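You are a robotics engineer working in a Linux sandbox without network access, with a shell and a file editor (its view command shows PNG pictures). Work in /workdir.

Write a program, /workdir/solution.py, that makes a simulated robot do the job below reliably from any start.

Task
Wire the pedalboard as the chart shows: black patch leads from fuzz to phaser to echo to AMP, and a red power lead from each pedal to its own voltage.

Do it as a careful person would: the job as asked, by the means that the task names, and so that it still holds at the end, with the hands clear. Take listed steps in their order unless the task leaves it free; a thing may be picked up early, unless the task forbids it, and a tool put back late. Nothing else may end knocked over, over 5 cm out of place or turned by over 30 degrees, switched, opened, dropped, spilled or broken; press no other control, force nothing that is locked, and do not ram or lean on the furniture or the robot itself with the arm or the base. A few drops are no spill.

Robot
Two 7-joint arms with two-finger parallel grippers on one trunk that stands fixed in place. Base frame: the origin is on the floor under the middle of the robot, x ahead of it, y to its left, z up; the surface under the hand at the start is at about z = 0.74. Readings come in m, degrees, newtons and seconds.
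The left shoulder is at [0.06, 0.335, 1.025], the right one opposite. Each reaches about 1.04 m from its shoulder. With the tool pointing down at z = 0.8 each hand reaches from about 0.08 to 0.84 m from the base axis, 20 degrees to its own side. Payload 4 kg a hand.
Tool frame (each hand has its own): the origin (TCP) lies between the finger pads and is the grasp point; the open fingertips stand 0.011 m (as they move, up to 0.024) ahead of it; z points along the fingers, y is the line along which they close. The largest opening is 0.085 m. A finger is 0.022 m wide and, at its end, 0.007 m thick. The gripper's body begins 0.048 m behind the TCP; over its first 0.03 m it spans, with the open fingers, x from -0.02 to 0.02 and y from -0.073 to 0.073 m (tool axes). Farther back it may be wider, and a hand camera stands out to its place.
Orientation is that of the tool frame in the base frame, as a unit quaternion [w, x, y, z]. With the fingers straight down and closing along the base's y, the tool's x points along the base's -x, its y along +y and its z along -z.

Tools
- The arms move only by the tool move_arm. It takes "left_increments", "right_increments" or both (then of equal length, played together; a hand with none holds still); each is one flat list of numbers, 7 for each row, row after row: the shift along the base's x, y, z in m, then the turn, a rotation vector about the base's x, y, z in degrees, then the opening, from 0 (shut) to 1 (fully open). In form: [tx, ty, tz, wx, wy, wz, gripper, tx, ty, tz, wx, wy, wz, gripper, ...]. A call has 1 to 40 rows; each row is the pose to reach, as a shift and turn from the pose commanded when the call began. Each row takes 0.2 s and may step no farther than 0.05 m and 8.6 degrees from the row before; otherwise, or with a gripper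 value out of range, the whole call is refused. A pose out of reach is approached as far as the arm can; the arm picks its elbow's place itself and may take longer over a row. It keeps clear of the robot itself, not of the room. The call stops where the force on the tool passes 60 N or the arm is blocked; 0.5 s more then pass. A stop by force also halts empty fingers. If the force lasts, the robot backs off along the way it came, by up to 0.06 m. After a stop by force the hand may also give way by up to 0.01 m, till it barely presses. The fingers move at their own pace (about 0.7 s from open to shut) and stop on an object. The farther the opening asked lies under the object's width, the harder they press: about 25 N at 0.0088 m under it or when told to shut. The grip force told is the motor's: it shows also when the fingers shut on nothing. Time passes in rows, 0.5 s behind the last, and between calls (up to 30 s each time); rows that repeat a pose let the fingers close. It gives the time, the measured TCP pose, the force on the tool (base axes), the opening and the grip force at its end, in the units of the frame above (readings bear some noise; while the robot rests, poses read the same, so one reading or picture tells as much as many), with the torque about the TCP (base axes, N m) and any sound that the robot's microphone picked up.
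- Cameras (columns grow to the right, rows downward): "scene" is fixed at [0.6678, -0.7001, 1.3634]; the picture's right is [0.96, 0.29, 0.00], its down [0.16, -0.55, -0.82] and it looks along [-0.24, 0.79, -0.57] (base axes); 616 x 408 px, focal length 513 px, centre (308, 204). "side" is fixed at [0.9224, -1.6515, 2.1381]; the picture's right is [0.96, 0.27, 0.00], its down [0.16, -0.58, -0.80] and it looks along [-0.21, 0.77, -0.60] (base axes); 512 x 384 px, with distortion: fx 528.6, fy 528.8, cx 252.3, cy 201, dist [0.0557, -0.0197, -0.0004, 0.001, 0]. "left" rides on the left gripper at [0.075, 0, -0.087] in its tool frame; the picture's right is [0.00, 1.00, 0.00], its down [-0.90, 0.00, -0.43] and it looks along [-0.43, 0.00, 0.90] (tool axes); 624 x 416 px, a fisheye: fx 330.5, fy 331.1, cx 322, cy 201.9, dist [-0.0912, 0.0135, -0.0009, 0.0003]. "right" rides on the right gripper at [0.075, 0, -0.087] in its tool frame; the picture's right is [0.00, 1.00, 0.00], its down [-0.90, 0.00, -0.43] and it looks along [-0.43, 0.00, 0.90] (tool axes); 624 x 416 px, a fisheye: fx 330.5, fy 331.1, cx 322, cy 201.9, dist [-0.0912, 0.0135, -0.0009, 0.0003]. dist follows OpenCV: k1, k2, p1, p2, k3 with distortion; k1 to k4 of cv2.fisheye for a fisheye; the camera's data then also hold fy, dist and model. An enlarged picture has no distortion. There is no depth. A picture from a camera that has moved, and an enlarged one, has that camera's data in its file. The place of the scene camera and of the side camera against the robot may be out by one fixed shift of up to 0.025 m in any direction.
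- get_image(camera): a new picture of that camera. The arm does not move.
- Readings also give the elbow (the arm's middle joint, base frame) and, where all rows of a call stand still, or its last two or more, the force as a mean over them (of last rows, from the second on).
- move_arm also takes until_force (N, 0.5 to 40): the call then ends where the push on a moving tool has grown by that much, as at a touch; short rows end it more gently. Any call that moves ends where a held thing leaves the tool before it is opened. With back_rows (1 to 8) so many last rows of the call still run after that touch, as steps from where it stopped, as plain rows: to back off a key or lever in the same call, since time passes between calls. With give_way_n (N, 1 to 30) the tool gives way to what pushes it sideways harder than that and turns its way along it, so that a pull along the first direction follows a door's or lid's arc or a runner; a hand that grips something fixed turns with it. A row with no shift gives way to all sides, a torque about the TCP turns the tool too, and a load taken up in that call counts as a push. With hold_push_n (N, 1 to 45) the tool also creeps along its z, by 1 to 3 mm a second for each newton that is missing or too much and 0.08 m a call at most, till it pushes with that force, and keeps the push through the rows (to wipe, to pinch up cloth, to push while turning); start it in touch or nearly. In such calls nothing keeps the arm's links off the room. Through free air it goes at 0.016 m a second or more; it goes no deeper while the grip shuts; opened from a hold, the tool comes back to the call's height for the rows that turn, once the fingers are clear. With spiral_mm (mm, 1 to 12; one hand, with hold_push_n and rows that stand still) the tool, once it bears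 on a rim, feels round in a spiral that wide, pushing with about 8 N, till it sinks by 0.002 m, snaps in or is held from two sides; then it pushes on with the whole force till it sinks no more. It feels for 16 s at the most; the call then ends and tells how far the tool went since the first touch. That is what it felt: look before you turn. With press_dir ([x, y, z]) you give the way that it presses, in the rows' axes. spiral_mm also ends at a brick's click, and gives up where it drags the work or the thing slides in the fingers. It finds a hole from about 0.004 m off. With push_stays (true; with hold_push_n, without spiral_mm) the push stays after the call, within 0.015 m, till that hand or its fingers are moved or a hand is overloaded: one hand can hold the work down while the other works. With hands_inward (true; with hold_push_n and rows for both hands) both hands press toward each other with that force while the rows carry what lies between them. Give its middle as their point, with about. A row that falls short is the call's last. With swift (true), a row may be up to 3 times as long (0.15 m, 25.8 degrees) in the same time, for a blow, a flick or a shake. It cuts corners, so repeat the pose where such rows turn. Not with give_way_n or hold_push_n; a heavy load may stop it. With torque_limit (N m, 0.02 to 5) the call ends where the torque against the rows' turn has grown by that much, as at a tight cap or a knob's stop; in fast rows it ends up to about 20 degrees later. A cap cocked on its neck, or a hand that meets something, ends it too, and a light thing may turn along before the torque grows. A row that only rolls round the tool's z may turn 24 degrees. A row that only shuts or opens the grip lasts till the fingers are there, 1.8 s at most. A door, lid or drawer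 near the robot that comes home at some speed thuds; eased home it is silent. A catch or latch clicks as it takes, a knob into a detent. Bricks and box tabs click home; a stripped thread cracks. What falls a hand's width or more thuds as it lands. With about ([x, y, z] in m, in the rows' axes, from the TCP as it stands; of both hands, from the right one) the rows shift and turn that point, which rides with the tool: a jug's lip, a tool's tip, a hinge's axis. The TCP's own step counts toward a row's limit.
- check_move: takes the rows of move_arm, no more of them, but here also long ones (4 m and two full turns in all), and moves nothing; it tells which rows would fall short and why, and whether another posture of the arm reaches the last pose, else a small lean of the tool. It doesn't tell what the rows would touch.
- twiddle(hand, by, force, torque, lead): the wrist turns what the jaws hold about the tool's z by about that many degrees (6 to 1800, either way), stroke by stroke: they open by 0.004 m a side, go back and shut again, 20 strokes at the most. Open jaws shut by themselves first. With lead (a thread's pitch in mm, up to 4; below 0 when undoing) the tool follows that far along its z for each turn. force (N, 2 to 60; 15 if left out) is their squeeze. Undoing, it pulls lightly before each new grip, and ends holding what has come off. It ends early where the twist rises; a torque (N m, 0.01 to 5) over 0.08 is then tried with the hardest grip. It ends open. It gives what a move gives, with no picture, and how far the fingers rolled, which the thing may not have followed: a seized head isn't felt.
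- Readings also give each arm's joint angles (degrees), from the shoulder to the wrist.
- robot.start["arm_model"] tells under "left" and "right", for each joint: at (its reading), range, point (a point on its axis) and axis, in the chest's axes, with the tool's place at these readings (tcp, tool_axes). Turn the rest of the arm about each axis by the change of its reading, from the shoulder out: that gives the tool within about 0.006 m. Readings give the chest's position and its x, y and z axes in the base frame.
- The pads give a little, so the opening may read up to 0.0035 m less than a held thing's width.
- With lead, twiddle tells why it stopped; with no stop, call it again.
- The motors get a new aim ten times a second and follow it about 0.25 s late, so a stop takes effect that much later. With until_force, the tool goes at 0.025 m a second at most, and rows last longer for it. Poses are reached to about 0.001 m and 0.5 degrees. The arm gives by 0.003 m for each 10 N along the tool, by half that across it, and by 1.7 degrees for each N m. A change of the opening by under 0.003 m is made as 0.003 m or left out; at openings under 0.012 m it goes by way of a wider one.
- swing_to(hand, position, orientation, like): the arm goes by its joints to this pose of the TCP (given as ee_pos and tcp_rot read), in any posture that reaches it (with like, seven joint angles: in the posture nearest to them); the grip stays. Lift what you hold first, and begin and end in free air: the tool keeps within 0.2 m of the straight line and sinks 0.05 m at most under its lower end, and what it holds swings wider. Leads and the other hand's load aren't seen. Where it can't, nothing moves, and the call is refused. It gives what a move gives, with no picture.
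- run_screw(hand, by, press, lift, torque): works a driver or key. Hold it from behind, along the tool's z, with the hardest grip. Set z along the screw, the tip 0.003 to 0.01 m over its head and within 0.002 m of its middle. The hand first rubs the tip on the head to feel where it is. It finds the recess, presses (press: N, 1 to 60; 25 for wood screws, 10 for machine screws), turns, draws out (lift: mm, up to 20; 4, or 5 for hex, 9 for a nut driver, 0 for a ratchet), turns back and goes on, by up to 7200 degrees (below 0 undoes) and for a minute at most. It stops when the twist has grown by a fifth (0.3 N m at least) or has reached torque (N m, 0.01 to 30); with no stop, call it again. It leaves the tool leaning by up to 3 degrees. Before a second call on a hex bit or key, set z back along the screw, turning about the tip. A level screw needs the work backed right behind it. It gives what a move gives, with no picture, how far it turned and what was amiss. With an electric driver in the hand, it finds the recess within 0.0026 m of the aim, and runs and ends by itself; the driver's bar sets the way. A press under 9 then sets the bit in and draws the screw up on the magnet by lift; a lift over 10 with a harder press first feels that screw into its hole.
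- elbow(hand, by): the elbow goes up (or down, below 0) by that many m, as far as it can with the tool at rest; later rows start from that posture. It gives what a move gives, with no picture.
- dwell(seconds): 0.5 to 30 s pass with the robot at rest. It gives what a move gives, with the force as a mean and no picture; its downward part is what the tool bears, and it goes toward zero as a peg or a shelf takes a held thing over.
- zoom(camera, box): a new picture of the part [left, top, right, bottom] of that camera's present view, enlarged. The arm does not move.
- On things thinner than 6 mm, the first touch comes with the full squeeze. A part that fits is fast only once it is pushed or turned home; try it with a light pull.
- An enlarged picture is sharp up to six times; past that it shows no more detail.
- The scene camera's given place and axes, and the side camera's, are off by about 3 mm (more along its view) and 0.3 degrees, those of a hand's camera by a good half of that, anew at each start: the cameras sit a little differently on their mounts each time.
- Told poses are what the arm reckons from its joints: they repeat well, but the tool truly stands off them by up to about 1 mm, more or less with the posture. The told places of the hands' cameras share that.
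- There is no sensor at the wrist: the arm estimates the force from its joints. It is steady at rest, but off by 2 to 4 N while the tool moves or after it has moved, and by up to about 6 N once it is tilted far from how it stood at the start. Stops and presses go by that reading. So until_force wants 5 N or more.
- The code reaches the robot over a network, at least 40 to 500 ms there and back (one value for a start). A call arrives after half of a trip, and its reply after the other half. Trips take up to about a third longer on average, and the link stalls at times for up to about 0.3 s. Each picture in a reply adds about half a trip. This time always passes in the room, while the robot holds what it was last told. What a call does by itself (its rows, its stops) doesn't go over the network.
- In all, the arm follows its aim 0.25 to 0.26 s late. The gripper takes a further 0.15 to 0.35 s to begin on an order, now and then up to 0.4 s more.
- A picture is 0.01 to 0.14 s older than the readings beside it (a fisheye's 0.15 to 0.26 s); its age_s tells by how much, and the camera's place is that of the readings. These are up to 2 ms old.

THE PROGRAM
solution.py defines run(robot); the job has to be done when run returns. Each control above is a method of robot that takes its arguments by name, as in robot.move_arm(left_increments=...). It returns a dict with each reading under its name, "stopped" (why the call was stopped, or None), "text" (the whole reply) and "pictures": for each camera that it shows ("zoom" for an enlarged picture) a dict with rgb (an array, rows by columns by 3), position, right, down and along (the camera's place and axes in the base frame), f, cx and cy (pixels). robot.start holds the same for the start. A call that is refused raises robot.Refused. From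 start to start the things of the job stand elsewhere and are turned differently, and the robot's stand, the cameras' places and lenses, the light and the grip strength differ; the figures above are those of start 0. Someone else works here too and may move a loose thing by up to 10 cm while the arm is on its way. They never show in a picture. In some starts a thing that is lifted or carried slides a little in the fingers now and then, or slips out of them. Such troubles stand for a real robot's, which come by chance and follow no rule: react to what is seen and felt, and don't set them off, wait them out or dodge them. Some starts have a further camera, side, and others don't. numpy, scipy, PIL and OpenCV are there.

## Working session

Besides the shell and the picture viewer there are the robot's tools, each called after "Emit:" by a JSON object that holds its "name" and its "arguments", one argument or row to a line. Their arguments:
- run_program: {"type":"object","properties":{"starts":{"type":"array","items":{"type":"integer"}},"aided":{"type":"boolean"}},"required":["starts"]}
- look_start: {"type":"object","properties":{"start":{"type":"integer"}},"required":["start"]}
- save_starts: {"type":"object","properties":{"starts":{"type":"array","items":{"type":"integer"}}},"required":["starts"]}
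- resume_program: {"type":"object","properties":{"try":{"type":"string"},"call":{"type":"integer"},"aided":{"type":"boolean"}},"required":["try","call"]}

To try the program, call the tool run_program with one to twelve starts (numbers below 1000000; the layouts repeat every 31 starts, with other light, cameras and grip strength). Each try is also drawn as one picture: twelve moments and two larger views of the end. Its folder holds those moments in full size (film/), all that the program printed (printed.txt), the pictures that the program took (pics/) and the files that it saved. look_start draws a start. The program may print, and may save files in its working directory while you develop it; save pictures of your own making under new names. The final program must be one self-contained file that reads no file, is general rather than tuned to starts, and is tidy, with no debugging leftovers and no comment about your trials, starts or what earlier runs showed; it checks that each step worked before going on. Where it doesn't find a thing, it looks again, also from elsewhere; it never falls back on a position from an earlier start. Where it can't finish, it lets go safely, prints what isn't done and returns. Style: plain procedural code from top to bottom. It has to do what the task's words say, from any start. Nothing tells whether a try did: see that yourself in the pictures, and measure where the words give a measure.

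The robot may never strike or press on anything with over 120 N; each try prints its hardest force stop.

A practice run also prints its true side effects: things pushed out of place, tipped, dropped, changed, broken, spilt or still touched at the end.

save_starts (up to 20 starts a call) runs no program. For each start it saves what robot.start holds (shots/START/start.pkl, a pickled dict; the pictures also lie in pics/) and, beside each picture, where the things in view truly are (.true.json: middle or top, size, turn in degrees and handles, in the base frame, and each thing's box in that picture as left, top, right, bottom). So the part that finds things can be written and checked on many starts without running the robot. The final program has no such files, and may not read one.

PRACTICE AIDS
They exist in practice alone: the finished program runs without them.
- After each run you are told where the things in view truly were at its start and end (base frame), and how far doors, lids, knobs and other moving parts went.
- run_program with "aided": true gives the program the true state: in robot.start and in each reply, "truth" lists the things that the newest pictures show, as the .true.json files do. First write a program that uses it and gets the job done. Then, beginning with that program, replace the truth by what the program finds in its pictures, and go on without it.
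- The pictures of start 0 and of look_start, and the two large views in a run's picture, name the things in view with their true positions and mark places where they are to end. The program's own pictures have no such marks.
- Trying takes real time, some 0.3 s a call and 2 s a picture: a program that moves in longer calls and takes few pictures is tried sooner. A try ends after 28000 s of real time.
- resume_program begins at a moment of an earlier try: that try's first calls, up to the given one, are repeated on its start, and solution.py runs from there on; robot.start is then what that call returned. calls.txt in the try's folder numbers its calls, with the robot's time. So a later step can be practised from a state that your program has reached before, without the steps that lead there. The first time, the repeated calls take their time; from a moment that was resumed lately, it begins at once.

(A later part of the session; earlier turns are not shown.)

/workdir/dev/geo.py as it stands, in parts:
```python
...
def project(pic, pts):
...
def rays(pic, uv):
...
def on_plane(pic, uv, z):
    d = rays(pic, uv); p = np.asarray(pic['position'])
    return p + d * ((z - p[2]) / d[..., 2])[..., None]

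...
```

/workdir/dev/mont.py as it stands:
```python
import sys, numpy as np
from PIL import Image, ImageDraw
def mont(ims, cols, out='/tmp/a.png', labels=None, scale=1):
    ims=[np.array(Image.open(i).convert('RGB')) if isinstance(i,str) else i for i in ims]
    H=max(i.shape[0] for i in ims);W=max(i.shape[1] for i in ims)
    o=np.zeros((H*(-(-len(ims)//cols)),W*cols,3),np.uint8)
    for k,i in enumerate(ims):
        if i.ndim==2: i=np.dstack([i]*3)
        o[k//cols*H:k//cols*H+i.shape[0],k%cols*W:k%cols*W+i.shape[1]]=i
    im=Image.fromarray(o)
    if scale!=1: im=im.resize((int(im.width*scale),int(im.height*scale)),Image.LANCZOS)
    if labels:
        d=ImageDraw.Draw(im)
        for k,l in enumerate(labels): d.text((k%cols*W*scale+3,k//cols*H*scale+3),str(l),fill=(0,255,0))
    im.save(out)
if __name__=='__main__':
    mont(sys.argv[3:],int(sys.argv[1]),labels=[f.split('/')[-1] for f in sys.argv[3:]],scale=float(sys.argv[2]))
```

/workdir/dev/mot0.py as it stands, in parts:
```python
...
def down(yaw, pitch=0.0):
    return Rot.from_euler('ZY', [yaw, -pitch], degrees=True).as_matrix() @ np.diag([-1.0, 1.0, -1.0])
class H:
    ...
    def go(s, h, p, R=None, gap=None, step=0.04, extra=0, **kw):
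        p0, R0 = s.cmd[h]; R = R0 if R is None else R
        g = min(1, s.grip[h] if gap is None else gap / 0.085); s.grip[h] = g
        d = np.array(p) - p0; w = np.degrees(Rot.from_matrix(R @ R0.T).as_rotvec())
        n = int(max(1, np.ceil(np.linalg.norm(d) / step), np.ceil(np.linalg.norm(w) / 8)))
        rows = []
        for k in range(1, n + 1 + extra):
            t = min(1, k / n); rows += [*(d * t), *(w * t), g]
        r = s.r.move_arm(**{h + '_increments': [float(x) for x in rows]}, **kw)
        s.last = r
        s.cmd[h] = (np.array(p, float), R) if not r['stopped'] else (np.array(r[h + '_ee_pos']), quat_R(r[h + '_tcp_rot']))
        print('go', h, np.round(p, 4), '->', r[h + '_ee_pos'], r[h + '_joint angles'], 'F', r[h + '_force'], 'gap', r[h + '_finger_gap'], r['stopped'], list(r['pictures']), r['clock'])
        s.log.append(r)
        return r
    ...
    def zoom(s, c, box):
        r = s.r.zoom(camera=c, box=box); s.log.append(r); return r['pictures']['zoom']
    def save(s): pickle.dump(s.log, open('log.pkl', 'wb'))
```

Emit:
{"name": "run_program", "arguments": {
  "starts": [0],
  "aided": true
}}

```text
start 0: the program ran to its end; ended at 59 s after 31 calls; force stops 0; side effects: ped patch1 b is still touched; picture: runs/005_start0/film.png
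truly, at the start (base frame, m): patch lead middle [0.26, 0.07, 0.743]; patch plug middle [0.342, -0.002, 0.746], turned -122.0 degrees; patch plug middle [0.36, 0.028, 0.746], turned 59.0 degrees; patch lead middle [0.4, 0.041, 0.743]; patch plug middle [0.425, -0.066, 0.746], turned -157.0 degrees; patch plug middle [0.458, -0.051, 0.746], turned -157.0 degrees; patch lead middle [0.432, 0.113, 0.747]; patch plug middle [0.504, 0.031, 0.746], turned -136.0 degrees; patch plug middle [0.515, 0.054, 0.748], turned -134.0 degrees; power lead middle [0.593, -0.231, 0.743]; power plug middle [0.508, -0.181, 0.745], turned 49.0 degrees; power plug middle [0.531, -0.155, 0.745], turned 49.0 degrees; power lead middle [0.607, -0.166, 0.743]; power plug middle [0.526, -0.11, 0.745], turned 45.0 degrees; power plug middle [0.551, -0.085, 0.745], turned 45.0 degrees; power lead middle [0.67, -0.131, 0.743]
truly, at the end (base frame, m): patch lead middle [0.252, 0.06, 0.743]; patch plug middle [0.342, -0.002, 0.746], turned 59.0 degrees; patch plug middle [0.352, 0.021, 0.747], turned 65.0 degrees; patch lead middle [0.337, 0.067, 0.756]; patch plug middle [0.424, -0.02, 0.747], turned 52.0 degrees; patch plug middle [0.427, 0.141, 0.786], turned 154.0 degrees; patch lead middle [0.432, 0.113, 0.747]; patch plug middle [0.504, 0.031, 0.746], turned -136.0 degrees; patch plug middle [0.515, 0.054, 0.748], turned -134.0 degrees; power lead middle [0.593, -0.231, 0.743]; power plug middle [0.508, -0.181, 0.745], turned 49.0 degrees; power plug middle [0.531, -0.155, 0.745], turned 49.0 degrees; power lead middle [0.607, -0.166, 0.743]; power plug middle [0.526, -0.11, 0.745], turned 45.0 degrees; power plug middle [0.551, -0.085, 0.745], turned 45.0 degrees; power lead middle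 [0.67, -0.131, 0.743]
 the row's line, as far along as the tool got [] 42.0
["stopped in row 9 (right hand): the force on the tool changed by as much as was asked; the commanded pose now lies on the row's line, as far along as the tool got"]
go right [ 0.46  -0.125  0.775] -> [0.4596, -0.1249, 0.775] [9.8, 43.9, -26.3, 105.0, -150.0, -37.9, -99.0] F [0.2, -2.8, -1.5] gap 0.0131 None [] 42.8
go right [ 0.46  -0.125  0.775] -> [0.4596, -0.1249, 0.7749] [9.8, 43.9, -26.3, 105.0, -150.1, -37.9, -99.0] F [0.0, -3.0, -1.4] gap 0.0 None [] 44.2
go right [ 0.46  -0.125  0.745] -> [0.4595, -0.1252, 0.764] [10.3, 45.1, -25.4, 105.3, -149.3, -36.4, -99.6] F [1.3, -2.8, -0.2] gap 0.0 stopped in row 9 (right hand): the force on the tool changed by as much as was asked; the commanded pose now lies on the row's line, as far along as the tool got [] 46.5
["stopped in row 9 (right hand): the force on the tool changed by as much as was asked; the commanded pose now lies on the row's line, as far along as the tool got"]
go right [ 0.46  -0.125  0.775] -> [0.4601, -0.1247, 0.7747] [9.6, 44.2, -26.5, 104.6, -150.2, -38.5, -98.6] F [2.4, -1.2, -1.8] gap 0.0 None [] 47.5
go right [ 0.46  -0.125  0.8  ] -> [0.4605, -0.1244, 0.7997] [8.4, 41.7, -28.4, 103.6, -151.9, -42.0, -97.1] F [-0.2, -1.4, -1.8] gap 0.0281 None [] 48.8
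go right [ 0.4537 -0.0409  0.8   ] -> [0.4537, -0.0404, 0.8003] [22.4, 43.8, -22.2, 95.5, -158.4, -45.3, -121.2] F [0.3, -2.0, -1.6] gap 0.0281 None [] 50.2
go right [ 0.4537 -0.0409  0.766 ] -> [0.4541, -0.0409, 0.766] [21.6, 47.7, -23.4, 96.5, -153.8, -41.6, -124.8] F [-2.0, -0.6, 0.3] gap 0.0281 None [] 51.9
go right [ 0.4537 -0.0409  0.766 ] -> [0.4539, -0.0408, 0.7661] [21.7, 47.7, -23.4, 96.5, -153.8, -41.6, -124.8] F [-2.3, -0.4, 0.6] gap 0.0128 None [] 53.8
24.6
go right [ 0.4537 -0.0409  0.82  ] -> [0.4537, -0.0405, 0.82] [19.9, 42.6, -26.3, 94.6, -156.5, -48.7, -122.6] F [0.2, -2.8, -1.3] gap 0.0128 None [] 55.2
    [0.342, -0.002, 0.746] -122.0 90
    [0.36, 0.028, 0.746] 59.0 90
    [0.423, -0.067, 0.747] 23.0 90
    [0.458, -0.05, 0.8] 28.0 90
    [0.504, 0.031, 0.746] -136.0 88
    [0.515, 0.054, 0.748] -134.0 94
go right [0.4194 0.135  0.806 ] -> [0.4197, 0.1353, 0.8055] [30.0, 61.3, -50.0, 71.4, -133.2, -67.8, -35.9] F [0.6, -2.4, -0.2] gap 0.0128 None [] 59.1
    [0.342, -0.002, 0.746] 59.0 90
    [0.352, 0.021, 0.747] 65.0 90
    [0.424, -0.02, 0.747] 52.0 90
    [0.427, 0.141, 0.786] 154.0 90
    [0.504, 0.031, 0.746] -136.0 88
    [0.515, 0.054, 0.748] -134.0 94
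```

```bash
cd /workdir; d=$(ls -d runs/* | tail -1); cat $d/printed.txt | cut -c1-300; python3 dev/mont.py 4 0.75 $(ls $d/pics/*.png | grep -v 000_)
```

```text
go left [0.42 0.38 1.07] -> [0.4203, 0.3805, 1.0706] [-53.0, 14.1, -56.4, 92.5, 11.8, 79.8, 175.4] F [1.3, -0.6, 1.6] gap 0.0851 None [] 2.2
[-51.5, 13.3, -54.0, 92.6, -169.1, -79.4, -3.6] [0.4204, 0.3805, 1.0708] 12.8
[-16.4, 29.1, -51.1, 82.2, -157.3, -79.2, -35.1] [0.5005, -0.2103, 1.03] 23.4
go right [ 0.46  -0.125  0.775] -> [0.4604, -0.1248, 0.7751] [10.0, 44.1, -26.1, 104.4, -150.4, -38.6, -98.6] F [-1.6, -2.5, -1.8] gap 0.0504 None [] 26.0
go right [ 0.46  -0.125  0.745] -> [0.4602, -0.1244, 0.761] [10.7, 45.6, -25.1, 104.7, -149.4, -36.8, -99.4] F [-0.6, -1.7, 1.2] gap 0.0504 stopped in row 10 (right hand): the force on the tool changed by as much as was asked; the commanded pose now lies on the row's line, as far along as the tool g
["stopped in row 10 (right hand): the force on the tool changed by as much as was asked; the commanded pose now lies on the row's line, as far along as the tool got"]
go right [ 0.46  -0.125  0.775] -> [0.46, -0.1258, 0.7752] [9.9, 44.0, -26.2, 104.6, -150.3, -38.5, -98.6] F [0.5, -1.3, -1.2] gap 0.0504 None [] 29.4
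go right [ 0.46  -0.125  0.775] -> [0.4599, -0.1255, 0.7748] [9.6, 44.0, -26.3, 104.9, -150.1, -38.0, -98.3] F [1.5, -1.3, -1.0] gap 0.0301 None [] 30.8
go right [ 0.46  -0.125  0.745] -> [0.4596, -0.126, 0.7637] [10.2, 45.1, -25.5, 105.2, -149.3, -36.5, -99.0] F [0.7, -2.2, -1.7] gap 0.0304 stopped in row 9 (right hand): the force on the tool changed by as much as was asked; the commanded pose now lies on the row's line, as far along as the tool go
["stopped in row 9 (right hand): the force on the tool changed by as much as was asked; the commanded pose now lies on the row's line, as far along as the tool got"]
go right [ 0.46  -0.125  0.775] -> [0.4601, -0.1242, 0.7755] [9.7, 44.0, -26.4, 104.8, -150.1, -38.1, -98.4] F [-1.1, -2.5, -2.3] gap 0.0304 None [] 34.0
go right [ 0.46  -0.125  0.775] -> [0.4601, -0.1242, 0.7753] [9.7, 44.0, -26.4, 104.8, -150.1, -38.1, -98.4] F [-1.0, -2.5, -2.3] gap 0.02 None [] 35.4
go right [ 0.46  -0.125  0.745] -> [0.4604, -0.1243, 0.7642] [10.3, 45.2, -25.6, 105.0, -149.4, -36.7, -99.0] F [-0.4, -2.8, 1.5] gap 0.0203 stopped in row 8 (right hand): the force on the tool changed by as much as was asked; the commanded pose now lies on the row's line, as far along as the tool g
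["stopped in row 8 (right hand): the force on the tool changed by as much as was asked; the commanded pose now lies on the row's line, as far along as the tool got"]
go right [ 0.46  -0.125  0.775] -> [0.4596, -0.1253, 0.7757] [9.6, 43.9, -26.4, 105.0, -150.0, -38.0, -98.4] F [0.3, -3.6, -0.5] gap 0.0203 None [] 38.3
go right [ 0.46  -0.125  0.775] -> [0.4597, -0.1255, 0.7748] [9.7, 43.9, -26.2, 105.0, -150.1, -37.8, -98.9] F [0.4, -4.0, 0.0] gap 0.0131 None [] 39.7
go right [ 0.46  -0.125  0.745] -> [0.46, -0.1254, 0.7643] [10.2, 45.1, -25.5, 105.2, -149.4, -36.6, -99.4] F [-1.2, -3.1, 1.0] gap 0.0131 stopped in row 9 (right hand): the force on the tool changed by as much as was asked; the commanded pose now lies on the row's line, as far along as the tool got
["stopped in row 9 (right hand): the force on the tool changed by as much as was asked; the commanded pose now lies on the row's line, as far along as the tool got"]
go right [ 0.46  -0.125  0.775] -> [0.4596, -0.1249, 0.775] [9.8, 43.9, -26.3, 105.0, -150.0, -37.9, -99.0] F [0.2, -2.8, -1.5] gap 0.0131 None [] 42.8
go right [ 0.46  -0.125  0.775] -> [0.4596, -0.1249, 0.7749] [9.8, 43.9, -26.3, 105.0, -150.1, -37.9, -99.0] F [0.0, -3.0, -1.4] gap 0.0 None [] 44.2
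go right [ 0.46  -0.125  0.745] -> [0.4595, -0.1252, 0.764] [10.3, 45.1, -25.4, 105.3, -149.3, -36.4, -99.6] F [1.3, -2.8, -0.2] gap 0.0 stopped in row 9 (right hand): the force on the tool changed by as much as was asked; the commanded pose now lies on the row's line, as far along as the tool got [
["stopped in row 9 (right hand): the force on the tool changed by as much as was asked; the commanded pose now lies on the row's line, as far along as the tool got"]
go right [ 0.46  -0.125  0.775] -> [0.4601, -0.1247, 0.7747] [9.6, 44.2, -26.5, 104.6, -150.2, -38.5, -98.6] F [2.4, -1.2, -1.8] gap 0.0 None [] 47.5
go right [ 0.46  -0.125  0.8  ] -> [0.4605, -0.1244, 0.7997] [8.4, 41.7, -28.4, 103.6, -151.9, -42.0, -97.1] F [-0.2, -1.4, -1.8] gap 0.0281 None [] 48.8
go right [ 0.4537 -0.0409  0.8   ] -> [0.4537, -0.0404, 0.8003] [22.4, 43.8, -22.2, 95.5, -158.4, -45.3, -121.2] F [0.3, -2.0, -1.6] gap 0.0281 None [] 50.2
go right [ 0.4537 -0.0409  0.766 ] -> [0.4541, -0.0409, 0.766] [21.6, 47.7, -23.4, 96.5, -153.8, -41.6, -124.8] F [-2.0, -0.6, 0.3] gap 0.0281 None [] 51.9
go right [ 0.4537 -0.0409  0.766 ] -> [0.4539, -0.0408, 0.7661] [21.7, 47.7, -23.4, 96.5, -153.8, -41.6, -124.8] F [-2.3, -0.4, 0.6] gap 0.0128 None [] 53.8
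24.6
go right [ 0.4537 -0.0409  0.82  ] -> [0.4537, -0.0405, 0.82] [19.9, 42.6, -26.3, 94.6, -156.5, -48.7, -122.6] F [0.2, -2.8, -1.3] gap 0.0128 None [] 55.2
    [0.342, -0.002, 0.746] -122.0 90
    [0.36, 0.028, 0.746] 59.0 90
    [0.423, -0.067, 0.747] 23.0 90
    [0.458, -0.05, 0.8] 28.0 90
    [0.504, 0.031, 0.746] -136.0 88
    [0.515, 0.054, 0.748] -134.0 94
go right [0.4194 0.135  0.806 ] -> [0.4197, 0.1353, 0.8055] [30.0, 61.3, -50.0, 71.4, -133.2, -67.8, -35.9] F [0.6, -2.4, -0.2] gap 0.0128 None [] 59.1
    [0.342, -0.002, 0.746] 59.0 90
    [0.352, 0.021, 0.747] 65.0 90
    [0.424, -0.02, 0.747] 52.0 90
    [0.427, 0.141, 0.786] 154.0 90
    [0.504, 0.031, 0.746] -136.0 88
    [0.515, 0.054, 0.748] -134.0 94
```

View /tmp/a.png

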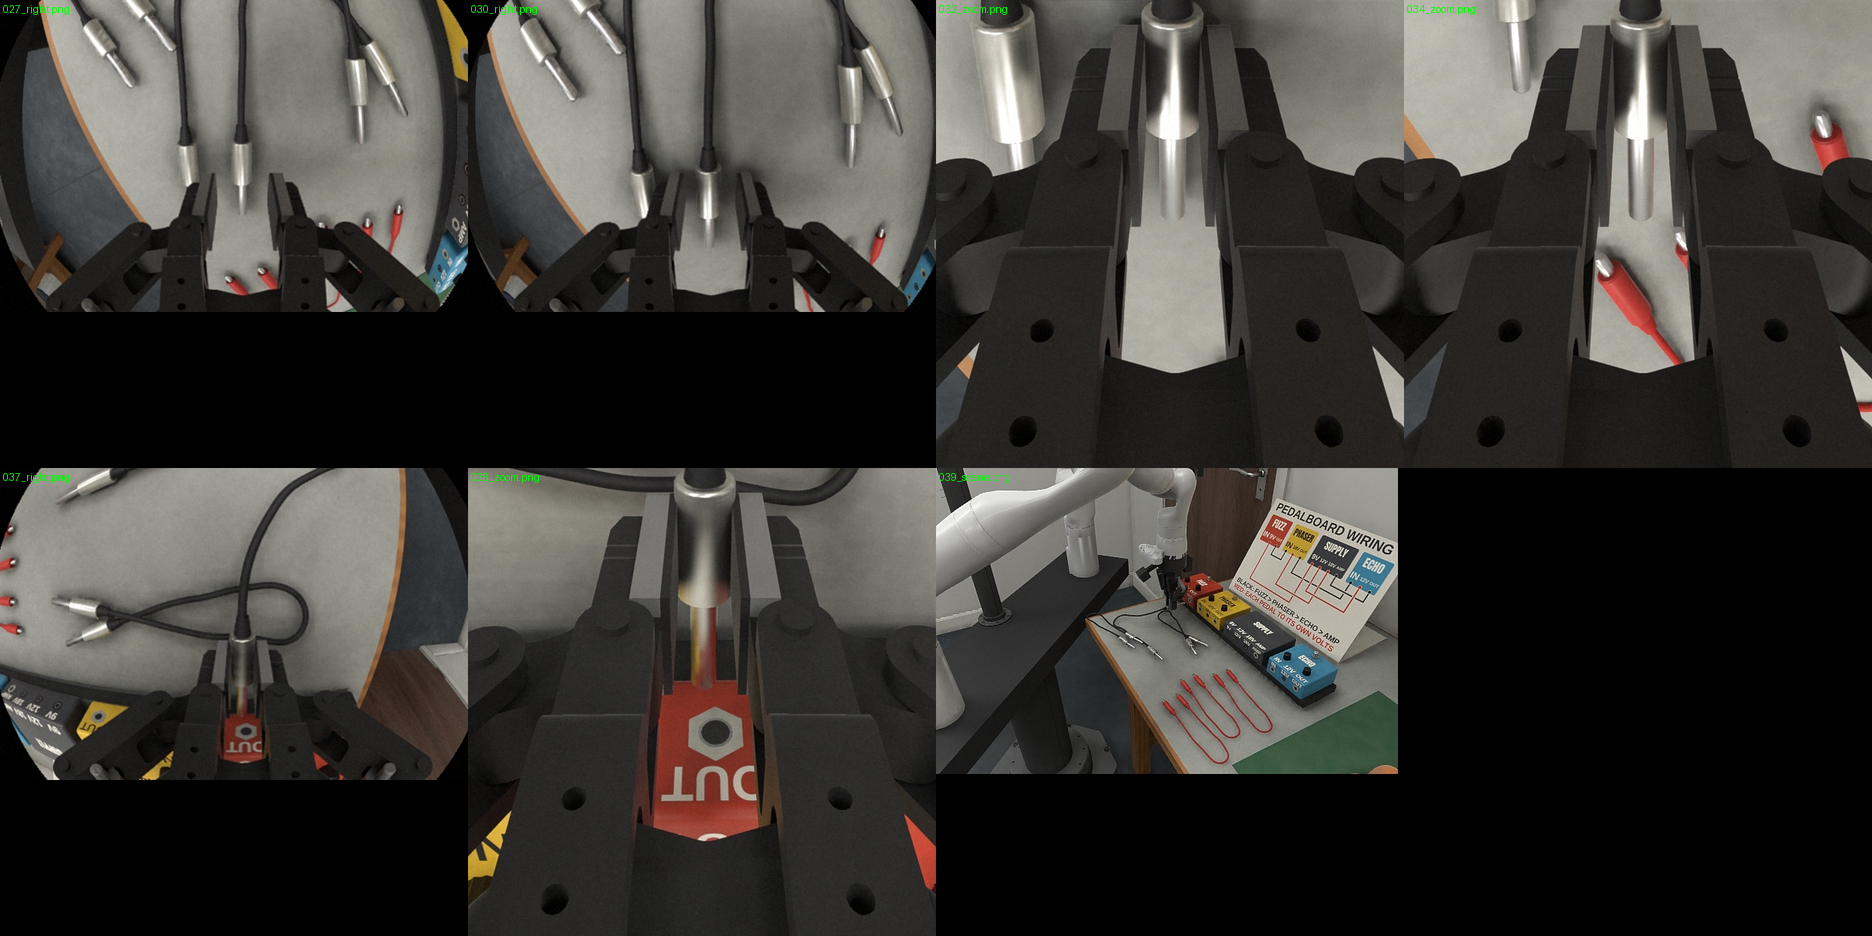

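```bash
cd /workdir/dev && cat >> mot0.py <<'EOF'
def brief(r):
    return [l for l in r['text'].split('\n') if not any(l.startswith(k) for k in ('left_', 'right_', 'chest', 'clock', 'left j', 'right j'))]
def flip(h, hand):
    r = h.last; j = list(r[hand + '_joint angles']); j[4] -= 180; j[5] = -j[5]; j[6] -= 180
    h.last = h.r.swing_to(hand=hand, position=r[hand + '_ee_pos'], orientation=r[hand + '_tcp_rot'], like=j)
def plugs(r, name='patch plug'):
    print('   ', [(t['centre'], t['yaw'], t['tilt']) for t in r['truth'] if t['name'] == name and t['centre'][2] > 0.76])
def tri(obs):
    A=np.zeros((3,3));b=np.zeros(3)
    for p,uv in obs:
        d=rays(p,np.array(uv,float));M=np.eye(3)-np.outer(d,d);A+=M;b+=M@p['position']
    x=np.linalg.solve(A,b)
    return x,[np.round(project(p,x)-uv,1) for p,uv in obs]
EOF
sed -i "s/r\[h + '_joint angles'\], 'F'/'F'/; s/r\['stopped'\], list(r\['pictures'\]), r\['clock'\])/r[h + '_grasp_force'], r[h + '_wrist_torque'], brief(r), r['clock'])/" mot0.py
cat > ex4.py <<'EOF'
def hole(p, guess):
    g = cv2.GaussianBlur(p['rgb'].astype(np.float32)[..., 1], (0, 0), 1.0)
    uv = project(p, guess)
    n, lab, st, c = cv2.connectedComponentsWithStats((g < 75).astype(np.uint8))
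    ok = [k for k in range(1, n) if 200 < st[k, 4] < 3000 and st[k, 4] > 0.7 * st[k, 2] * st[k, 3]]
    k = min(ok, key=lambda k: np.linalg.norm(c[k] - uv)); print('hole', c[k], st[k], uv)
    return c[k]
def run(robot):
    h = H(robot); h.grip['right'] = 0
    n = np.array([np.cos(np.radians(46)), np.sin(np.radians(46)), 0])
    J = np.array([0.4611, 0.1782, 0.788]); obs = []
    for d, z in ((0.06, 0.018), (0.10, 0.008), (0.05, 0.035)):
        h.go('right', J - d * n + [0, 0, z], step=0.02, extra=1)
        p = h.zoom('right', [222, 216, 422, 416]); obs.append((p, hole(p, J)))
    J, e = tri(obs); print(J, e)
    h.go('right', J - 0.055 * n + [0, 0, 0.0195], step=0.02, extra=1)
    h.zoom('right', [222, 216, 422, 416]); plugs(h.log[-1])
    for d in (0.048, 0.044, 0.040, 0.035, 0.03, 0.025, 0.02, 0.017, 0.015, 0.013, 0.011, 0.009):
        r = h.go('right', J - d * n + [0, 0, 0.0195], step=0.002, extra=2, until_force=25)
        if d in (0.044, 0.03, 0.015, 0.009) or r['stopped']: h.zoom('right', [222, 216, 422, 416]); plugs(h.log[-1])
        if r['stopped']: break
    h.save()
EOF
cat geo.py mot0.py ex4.py > ../solution.py
```

```text
(no output)
```

Emit:
{"name": "resume_program", "arguments": {
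  "try": "runs/005_start0",
  "call": 31,
  "aided": true
}}

```text
start 0: the program ran to its end; ended at 86 s after 24 calls; force stops 0; side effects: ped patch1 b is still touched; picture: runs/006_start0/film.png
truly, at the start (base frame, m): patch lead middle [0.26, 0.07, 0.743]; patch plug middle [0.342, -0.002, 0.746], turned -122.0 degrees; patch plug middle [0.36, 0.028, 0.746], turned 59.0 degrees; patch lead middle [0.4, 0.041, 0.743]; patch plug middle [0.425, -0.066, 0.746], turned -157.0 degrees; patch plug middle [0.458, -0.051, 0.746], turned -157.0 degrees; patch lead middle [0.432, 0.113, 0.747]; patch plug middle [0.504, 0.031, 0.746], turned -136.0 degrees; patch plug middle [0.515, 0.054, 0.748], turned -134.0 degrees; power lead middle [0.593, -0.231, 0.743]; power plug middle [0.508, -0.181, 0.745], turned 49.0 degrees; power plug middle [0.531, -0.155, 0.745], turned 49.0 degrees; power lead middle [0.607, -0.166, 0.743]; power plug middle [0.526, -0.11, 0.745], turned 45.0 degrees; power plug middle [0.551, -0.085, 0.745], turned 45.0 degrees; power lead middle [0.67, -0.131, 0.743]
truly, at the end (base frame, m): patch lead middle [0.233, 0.019, 0.741]; patch plug middle [0.34, -0.004, 0.746], turned 87.0 degrees; patch plug middle [0.339, 0.01, 0.746], turned 78.0 degrees; patch lead middle [0.227, -0.063, 0.891]; patch plug middle [0.295, -0.064, 0.763], turned 121.0 degrees; patch plug middle [0.309, 0.014, 0.975], turned 153.0 degrees; patch lead middle [0.432, 0.113, 0.747]; patch plug middle [0.504, 0.031, 0.746], turned -136.0 degrees; patch plug middle [0.515, 0.054, 0.748], turned -134.0 degrees; power lead middle [0.593, -0.231, 0.743]; power plug middle [0.508, -0.181, 0.745], turned 49.0 degrees; power plug middle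 [0.531, -0.155, 0.745], turned 49.0 degrees; power lead middle [0.607, -0.166, 0.743]; power plug middle [0.526, -0.11, 0.745], turned 45.0 degrees; power plug middle [0.551, -0.085, 0.745], turned 45.0 degrees; power lead middle [0.67, -0.131, 0.743]
 0.796 ] -> [0.3919, 0.1063, 0.7963] F [-0.6, -2.1, -1.1] gap 0.0128 24.9 [0.48, 0.09, -0.07] [] 62.1
hole [315.30881282  12.50473416] [ 288    0   55   29 1373] [319.0122571  531.02564139]
go right [0.4264 0.1422 0.823 ] -> [0.4258, 0.1427, 0.823] F [0.7, -0.2, -1.4] gap 0.0128 24.9 [0.06, 0.1, -0.14] [] 63.6
hole [369.37647059 383.41960784] [360 375  20  17 255] [315.24907789 251.96474068]
[0.30749507 0.01392978 0.97512651] [array([ -2568025.9, -36448373.6]), array([-2660886.9, -4874663.4]), array([ -3291714.5, -49174221.1])]
go right [ 0.2693 -0.0256  0.9946] -> [0.2685, -0.0256, 0.9948] F [-0.2, -0.3, -0.8] gap 0.0128 25.0 [0.07, 0.12, -0.26] [] 67.5
    [([0.276, -0.019, 0.975], 154.0, 90)]
go right [ 0.2742 -0.0206  0.9946] -> [0.2737, -0.0209, 0.9945] F [-0.7, -0.5, -0.8] gap 0.0128 24.8 [0.02, -0.2, -0.08] [] 69.3
go right [ 0.2769 -0.0177  0.9946] -> [0.2768, -0.0178, 0.9944] F [-0.6, -0.1, -0.3] gap 0.0128 25.0 [0.04, 0.01, -0.01] [] 70.9
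    [([0.284, -0.011, 0.975], 153.0, 90)]
go right [ 0.2797 -0.0148  0.9946] -> [0.2799, -0.0147, 0.9943] F [-0.6, -0.4, -1.0] gap 0.0128 25.0 [0.08, -0.2, -0.2] [] 72.4
go right [ 0.2832 -0.0112  0.9946] -> [0.2831, -0.0113, 0.9944] F [-0.1, -0.7, -0.4] gap 0.0128 24.4 [0.04, -0.04, -0.07] [] 74.0
go right [ 0.2867 -0.0077  0.9946] -> [0.2868, -0.0075, 0.9944] F [0.4, -0.4, 0.5] gap 0.0128 24.3 [-0.06, -0.01, -0.15] [] 75.6
    [([0.294, -0.066, 0.761], 120.0, 55), ([0.294, -0.001, 0.975], 153.0, 90)]
go right [ 0.2901 -0.0041  0.9946] -> [0.2899, -0.0046, 0.9943] F [1.1, 0.5, 0.2] gap 0.0128 24.9 [0.03, 0.34, -0.1] [] 77.2
go right [ 2.936e-01 -5.000e-04  9.946e-01] -> [0.2936, -0.0003, 0.9945] F [1.5, 1.1, 0.0] gap 0.0128 24.7 [-0.22, 0.36, 0.0] [] 78.8
go right [0.2957 0.0017 0.9946] -> [0.2954, 0.002, 0.9946] F [1.3, 1.7, -1.3] gap 0.0128 24.5 [-0.27, 0.25, -0.09] [] 80.2
go right [0.2971 0.0031 0.9946] -> [0.2966, 0.0034, 0.9946] F [1.8, 1.0, -0.5] gap 0.0128 24.2 [-0.03, 0.1, -0.02] [] 81.6
    [([0.295, -0.065, 0.763], 121.0, 52), ([0.304, 0.01, 0.975], 154.0, 90)]
go right [0.2985 0.0046 0.9946] -> [0.2984, 0.0048, 0.9944] F [1.5, 0.4, -0.5] gap 0.0128 24.3 [-0.03, 0.15, -0.03] [] 82.9
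go right [0.2999 0.006  0.9946] -> [0.2994, 0.0062, 0.9945] F [1.3, 0.1, -0.3] gap 0.0128 24.4 [0.08, 0.28, -0.13] [] 84.2
go right [0.3012 0.0075 0.9946] -> [0.3014, 0.0073, 0.9946] F [0.8, -0.6, -0.6] gap 0.0128 24.2 [0.16, 0.15, 0.0] [] 85.4
    [([0.295, -0.064, 0.763], 121.0, 50), ([0.309, 0.014, 0.975], 153.0, 90)]
```

```bash
cd /workdir; d=$(ls -d runs/* | tail -1); cat $d/printed.txt | cut -c1-400; python3 dev/mont.py 4 0.6 $(ls $d/pics/*zoom.png | tail -8)
```

```text
go right [0.4194 0.135  0.806 ] -> [0.42, 0.1351, 0.8059] F [0.7, -2.3, 0.0] gap 0.0128 24.1 [0.37, 0.11, -0.04] [] 60.4
hole [331.18659218 351.09162011] [313 336  37  31 895] [320.39189374 356.74290067]
go right [0.3916 0.1063 0.796 ] -> [0.3919, 0.1063, 0.7963] F [-0.6, -2.1, -1.1] gap 0.0128 24.9 [0.48, 0.09, -0.07] [] 62.1
hole [315.30881282  12.50473416] [ 288    0   55   29 1373] [319.0122571  531.02564139]
go right [0.4264 0.1422 0.823 ] -> [0.4258, 0.1427, 0.823] F [0.7, -0.2, -1.4] gap 0.0128 24.9 [0.06, 0.1, -0.14] [] 63.6
hole [369.37647059 383.41960784] [360 375  20  17 255] [315.24907789 251.96474068]
[0.30749507 0.01392978 0.97512651] [array([ -2568025.9, -36448373.6]), array([-2660886.9, -4874663.4]), array([ -3291714.5, -49174221.1])]
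go right [ 0.2693 -0.0256  0.9946] -> [0.2685, -0.0256, 0.9948] F [-0.2, -0.3, -0.8] gap 0.0128 25.0 [0.07, 0.12, -0.26] [] 67.5
    [([0.276, -0.019, 0.975], 154.0, 90)]
go right [ 0.2742 -0.0206  0.9946] -> [0.2737, -0.0209, 0.9945] F [-0.7, -0.5, -0.8] gap 0.0128 24.8 [0.02, -0.2, -0.08] [] 69.3
go right [ 0.2769 -0.0177  0.9946] -> [0.2768, -0.0178, 0.9944] F [-0.6, -0.1, -0.3] gap 0.0128 25.0 [0.04, 0.01, -0.01] [] 70.9
    [([0.284, -0.011, 0.975], 153.0, 90)]
go right [ 0.2797 -0.0148  0.9946] -> [0.2799, -0.0147, 0.9943] F [-0.6, -0.4, -1.0] gap 0.0128 25.0 [0.08, -0.2, -0.2] [] 72.4
go right [ 0.2832 -0.0112  0.9946] -> [0.2831, -0.0113, 0.9944] F [-0.1, -0.7, -0.4] gap 0.0128 24.4 [0.04, -0.04, -0.07] [] 74.0
go right [ 0.2867 -0.0077  0.9946] -> [0.2868, -0.0075, 0.9944] F [0.4, -0.4, 0.5] gap 0.0128 24.3 [-0.06, -0.01, -0.15] [] 75.6
    [([0.294, -0.066, 0.761], 120.0, 55), ([0.294, -0.001, 0.975], 153.0, 90)]
go right [ 0.2901 -0.0041  0.9946] -> [0.2899, -0.0046, 0.9943] F [1.1, 0.5, 0.2] gap 0.0128 24.9 [0.03, 0.34, -0.1] [] 77.2
go right [ 2.936e-01 -5.000e-04  9.946e-01] -> [0.2936, -0.0003, 0.9945] F [1.5, 1.1, 0.0] gap 0.0128 24.7 [-0.22, 0.36, 0.0] [] 78.8
go right [0.2957 0.0017 0.9946] -> [0.2954, 0.002, 0.9946] F [1.3, 1.7, -1.3] gap 0.0128 24.5 [-0.27, 0.25, -0.09] [] 80.2
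go right [0.2971 0.0031 0.9946] -> [0.2966, 0.0034, 0.9946] F [1.8, 1.0, -0.5] gap 0.0128 24.2 [-0.03, 0.1, -0.02] [] 81.6
    [([0.295, -0.065, 0.763], 121.0, 52), ([0.304, 0.01, 0.975], 154.0, 90)]
go right [0.2985 0.0046 0.9946] -> [0.2984, 0.0048, 0.9944] F [1.5, 0.4, -0.5] gap 0.0128 24.3 [-0.03, 0.15, -0.03] [] 82.9
go right [0.2999 0.006  0.9946] -> [0.2994, 0.0062, 0.9945] F [1.3, 0.1, -0.3] gap 0.0128 24.4 [0.08, 0.28, -0.13] [] 84.2
go right [0.3012 0.0075 0.9946] -> [0.3014, 0.0073, 0.9946] F [0.8, -0.6, -0.6] gap 0.0128 24.2 [0.16, 0.15, 0.0] [] 85.4
    [([0.295, -0.064, 0.763], 121.0, 50), ([0.309, 0.014, 0.975], 153.0, 90)]
```

View /tmp/a.png

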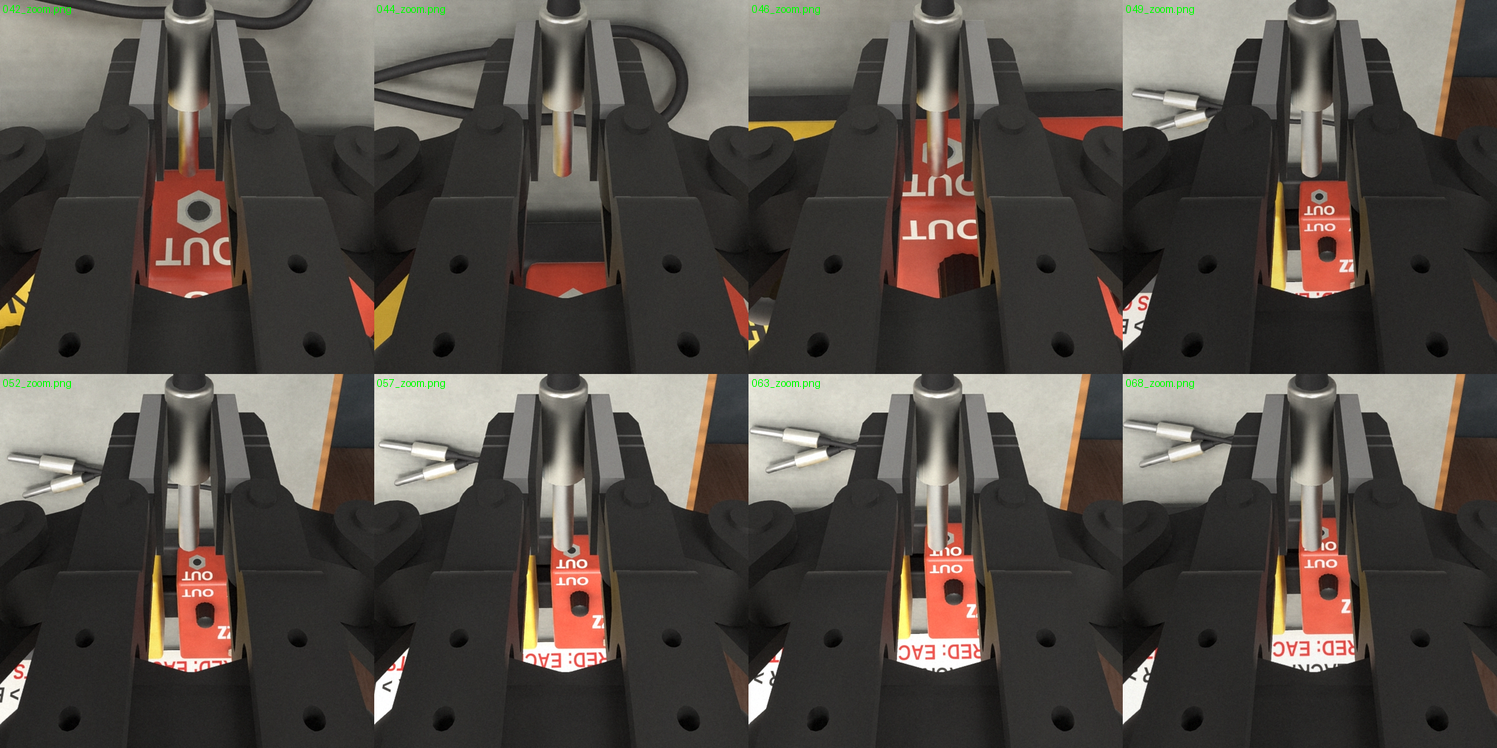

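```bash
cd /workdir/dev && cat > ex4.py <<'EOF'
def hole(p, guess):
    g = cv2.GaussianBlur(p['rgb'].astype(np.float32)[..., 1], (0, 0), 1.0)
    uv = project(p, guess)
    n, lab, st, c = cv2.connectedComponentsWithStats((g < 75).astype(np.uint8))
    ok = [k for k in range(1, n) if 200 < st[k, 4] < 3000 and st[k, 4] > 0.7 * st[k, 2] * st[k, 3]]
    k = min(ok, key=lambda k: np.linalg.norm(c[k] - uv)); print('hole', c[k], st[k], uv)
    return c[k]
def run(robot):
    h = H(robot); h.grip['right'] = 0
    n = np.array([np.cos(np.radians(45)), np.sin(np.radians(45)), 0])
    J = np.array([0.4611, 0.1782, 0.788]); obs = []
    p = h.zoom('right', [222, 216, 422, 416]); J = on_plane(p, hole(p, J), 0.788); print(J)
    h.go('right', J - 0.055 * n + [0, 0, 0.0195], down(45), step=0.02, extra=1)
    h.zoom('right', [222, 216, 422, 416]); plugs(h.log[-1])
    for d in (0.046, 0.042, 0.038, 0.03, 0.022, 0.017, 0.015, 0.013, 0.011, 0.009, 0.005):
        r = h.go('right', J - d * n + [0, 0, 0.0195], step=0.002, extra=2, until_force=25)
        if d in (0.046, 0.038, 0.015, 0.005) or r['stopped']: h.zoom('right', [222, 216, 422, 416]); plugs(h.log[-1])
        if r['stopped']: break
    h.save()
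EOF
cat geo.py mot0.py ex4.py > ../solution.py
```

```text
(no output)
```

Emit:
{"name": "resume_program", "arguments": {
  "try": "runs/005_start0",
  "call": 31,
  "aided": true
}}

```text
start 0: the program ran to its end; ended at 78 s after 18 calls; force stops 0; side effects: ped patch1 b is still touched; picture: runs/007_start0/film.png
truly, at the start (base frame, m): patch lead middle [0.26, 0.07, 0.743]; patch plug middle [0.342, -0.002, 0.746], turned -122.0 degrees; patch plug middle [0.36, 0.028, 0.746], turned 59.0 degrees; patch lead middle [0.4, 0.041, 0.743]; patch plug middle [0.425, -0.066, 0.746], turned -157.0 degrees; patch plug middle [0.458, -0.051, 0.746], turned -157.0 degrees; patch lead middle [0.432, 0.113, 0.747]; patch plug middle [0.504, 0.031, 0.746], turned -136.0 degrees; patch plug middle [0.515, 0.054, 0.748], turned -134.0 degrees; power lead middle [0.593, -0.231, 0.743]; power plug middle [0.508, -0.181, 0.745], turned 49.0 degrees; power plug middle [0.531, -0.155, 0.745], turned 49.0 degrees; power lead middle [0.607, -0.166, 0.743]; power plug middle [0.526, -0.11, 0.745], turned 45.0 degrees; power plug middle [0.551, -0.085, 0.745], turned 45.0 degrees; power lead middle [0.67, -0.131, 0.743]
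truly, at the end (base frame, m): patch lead middle [0.252, 0.061, 0.743]; patch plug middle [0.342, -0.002, 0.746], turned 60.0 degrees; patch plug middle [0.352, 0.021, 0.747], turned -117.0 degrees; patch lead middle [0.358, 0.09, 0.756]; patch plug middle [0.425, -0.02, 0.747], turned 49.0 degrees; patch plug middle [0.458, 0.178, 0.786], turned 85.0 degrees; patch lead middle [0.432, 0.113, 0.747]; patch plug middle [0.504, 0.031, 0.746], turned -136.0 degrees; patch plug middle [0.515, 0.054, 0.748], turned -134.0 degrees; power lead middle [0.593, -0.231, 0.743]; power plug middle [0.508, -0.181, 0.745], turned 49.0 degrees; power plug middle [0.531, -0.155, 0.745], turned 49.0 degrees; power lead middle [0.607, -0.166, 0.743]; power plug middle [0.526, -0.11, 0.745], turned 45.0 degrees; power plug middle [0.551, -0.085, 0.745], turned 45.0 degrees; power lead middle [0.67, -0.131, 0.743]
hole [330.81344902 351.80477223] [313 336  37  33 922] [320.13167951 356.57076354]
[0.45866158 0.17865256 0.788     ]
go right [0.4198 0.1398 0.8075] -> [0.4202, 0.1401, 0.8079] F [-0.8, -1.4, -1.3] gap 0.0128 24.4 [0.28, -0.09, -0.12] [] 60.5
    [([0.428, 0.146, 0.788], 138.0, 90)]
go right [0.4261 0.1461 0.8075] -> [0.426, 0.1458, 0.8076] F [-1.3, -1.7, -1.1] gap 0.0128 25.3 [0.34, -0.22, -0.04] [] 62.8
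    [([0.434, 0.152, 0.788], 138.0, 90)]
go right [0.429  0.149  0.8075] -> [0.4288, 0.1488, 0.8076] F [-0.4, 0.4, -1.0] gap 0.0128 24.9 [0.0, -0.07, -0.08] [] 64.3
go right [0.4318 0.1518 0.8075] -> [0.4314, 0.152, 0.8065] F [-1.3, 0.0, -3.4] gap 0.0128 25.1 [-0.05, 0.09, -0.26] [] 65.8
    [([0.439, 0.158, 0.787], 152.0, 90)]
go right [0.4374 0.1574 0.8075] -> [0.4361, 0.1571, 0.8064] F [-2.4, -1.0, -2.6] gap 0.0128 24.8 [-0.22, 0.4, -0.09] [] 67.9
go right [0.4431 0.1631 0.8075] -> [0.441, 0.1622, 0.8062] F [-3.1, -3.4, -1.8] gap 0.0128 24.7 [-0.19, 0.31, -0.02] [] 69.7
go right [0.4466 0.1666 0.8075] -> [0.4415, 0.1627, 0.8063] F [-9.2, -11.1, 1.1] gap 0.0128 25.1 [-0.31, 0.25, 0.07] [] 71.3
go right [0.4481 0.168  0.8075] -> [0.443, 0.1641, 0.8061] F [-9.9, -9.9, -0.9] gap 0.0128 24.4 [-0.18, 0.13, 0.02] [] 72.4
    [([0.45, 0.17, 0.786], -160.0, 90)]
go right [0.4495 0.1695 0.8075] -> [0.4431, 0.1643, 0.8061] F [-11.9, -13.4, 0.6] gap 0.0128 25.0 [-0.27, 0.19, 0.01] [] 73.8
go right [0.4509 0.1709 0.8075] -> [0.4446, 0.1659, 0.8059] F [-12.2, -12.9, 0.9] gap 0.0128 25.0 [-0.26, 0.28, 0.13] [] 75.0
go right [0.4523 0.1723 0.8075] -> [0.4477, 0.169, 0.8056] F [-8.8, -7.7, -1.1] gap 0.0128 24.1 [-0.12, 0.08, 0.1] [] 76.1
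go right [0.4551 0.1751 0.8075] -> [0.4509, 0.1728, 0.8055] F [-7.7, -6.3, -0.6] gap 0.0128 24.5 [-0.35, 0.17, 0.03] ['heard: snap'] 77.7
    [([0.458, 0.178, 0.786], 85.0, 90)]
```

```bash
cd /workdir; d=$(ls -d runs/* | tail -1); head -12 $d/printed.txt | cut -c1-300; python3 dev/mont.py 3 0.6 $(ls $d/pics/*zoom.png | tail -6)
```

```text
hole [330.81344902 351.80477223] [313 336  37  33 922] [320.13167951 356.57076354]
[0.45866158 0.17865256 0.788     ]
go right [0.4198 0.1398 0.8075] -> [0.4202, 0.1401, 0.8079] F [-0.8, -1.4, -1.3] gap 0.0128 24.4 [0.28, -0.09, -0.12] [] 60.5
    [([0.428, 0.146, 0.788], 138.0, 90)]
go right [0.4261 0.1461 0.8075] -> [0.426, 0.1458, 0.8076] F [-1.3, -1.7, -1.1] gap 0.0128 25.3 [0.34, -0.22, -0.04] [] 62.8
    [([0.434, 0.152, 0.788], 138.0, 90)]
go right [0.429  0.149  0.8075] -> [0.4288, 0.1488, 0.8076] F [-0.4, 0.4, -1.0] gap 0.0128 24.9 [0.0, -0.07, -0.08] [] 64.3
go right [0.4318 0.1518 0.8075] -> [0.4314, 0.152, 0.8065] F [-1.3, 0.0, -3.4] gap 0.0128 25.1 [-0.05, 0.09, -0.26] [] 65.8
    [([0.439, 0.158, 0.787], 152.0, 90)]
go right [0.4374 0.1574 0.8075] -> [0.4361, 0.1571, 0.8064] F [-2.4, -1.0, -2.6] gap 0.0128 24.8 [-0.22, 0.4, -0.09] [] 67.9
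go right [0.4431 0.1631 0.8075] -> [0.441, 0.1622, 0.8062] F [-3.1, -3.4, -1.8] gap 0.0128 24.7 [-0.19, 0.31, -0.02] [] 69.7
go right [0.4466 0.1666 0.8075] -> [0.4415, 0.1627, 0.8063] F [-9.2, -11.1, 1.1] gap 0.0128 25.1 [-0.31, 0.25, 0.07] [] 71.3
```

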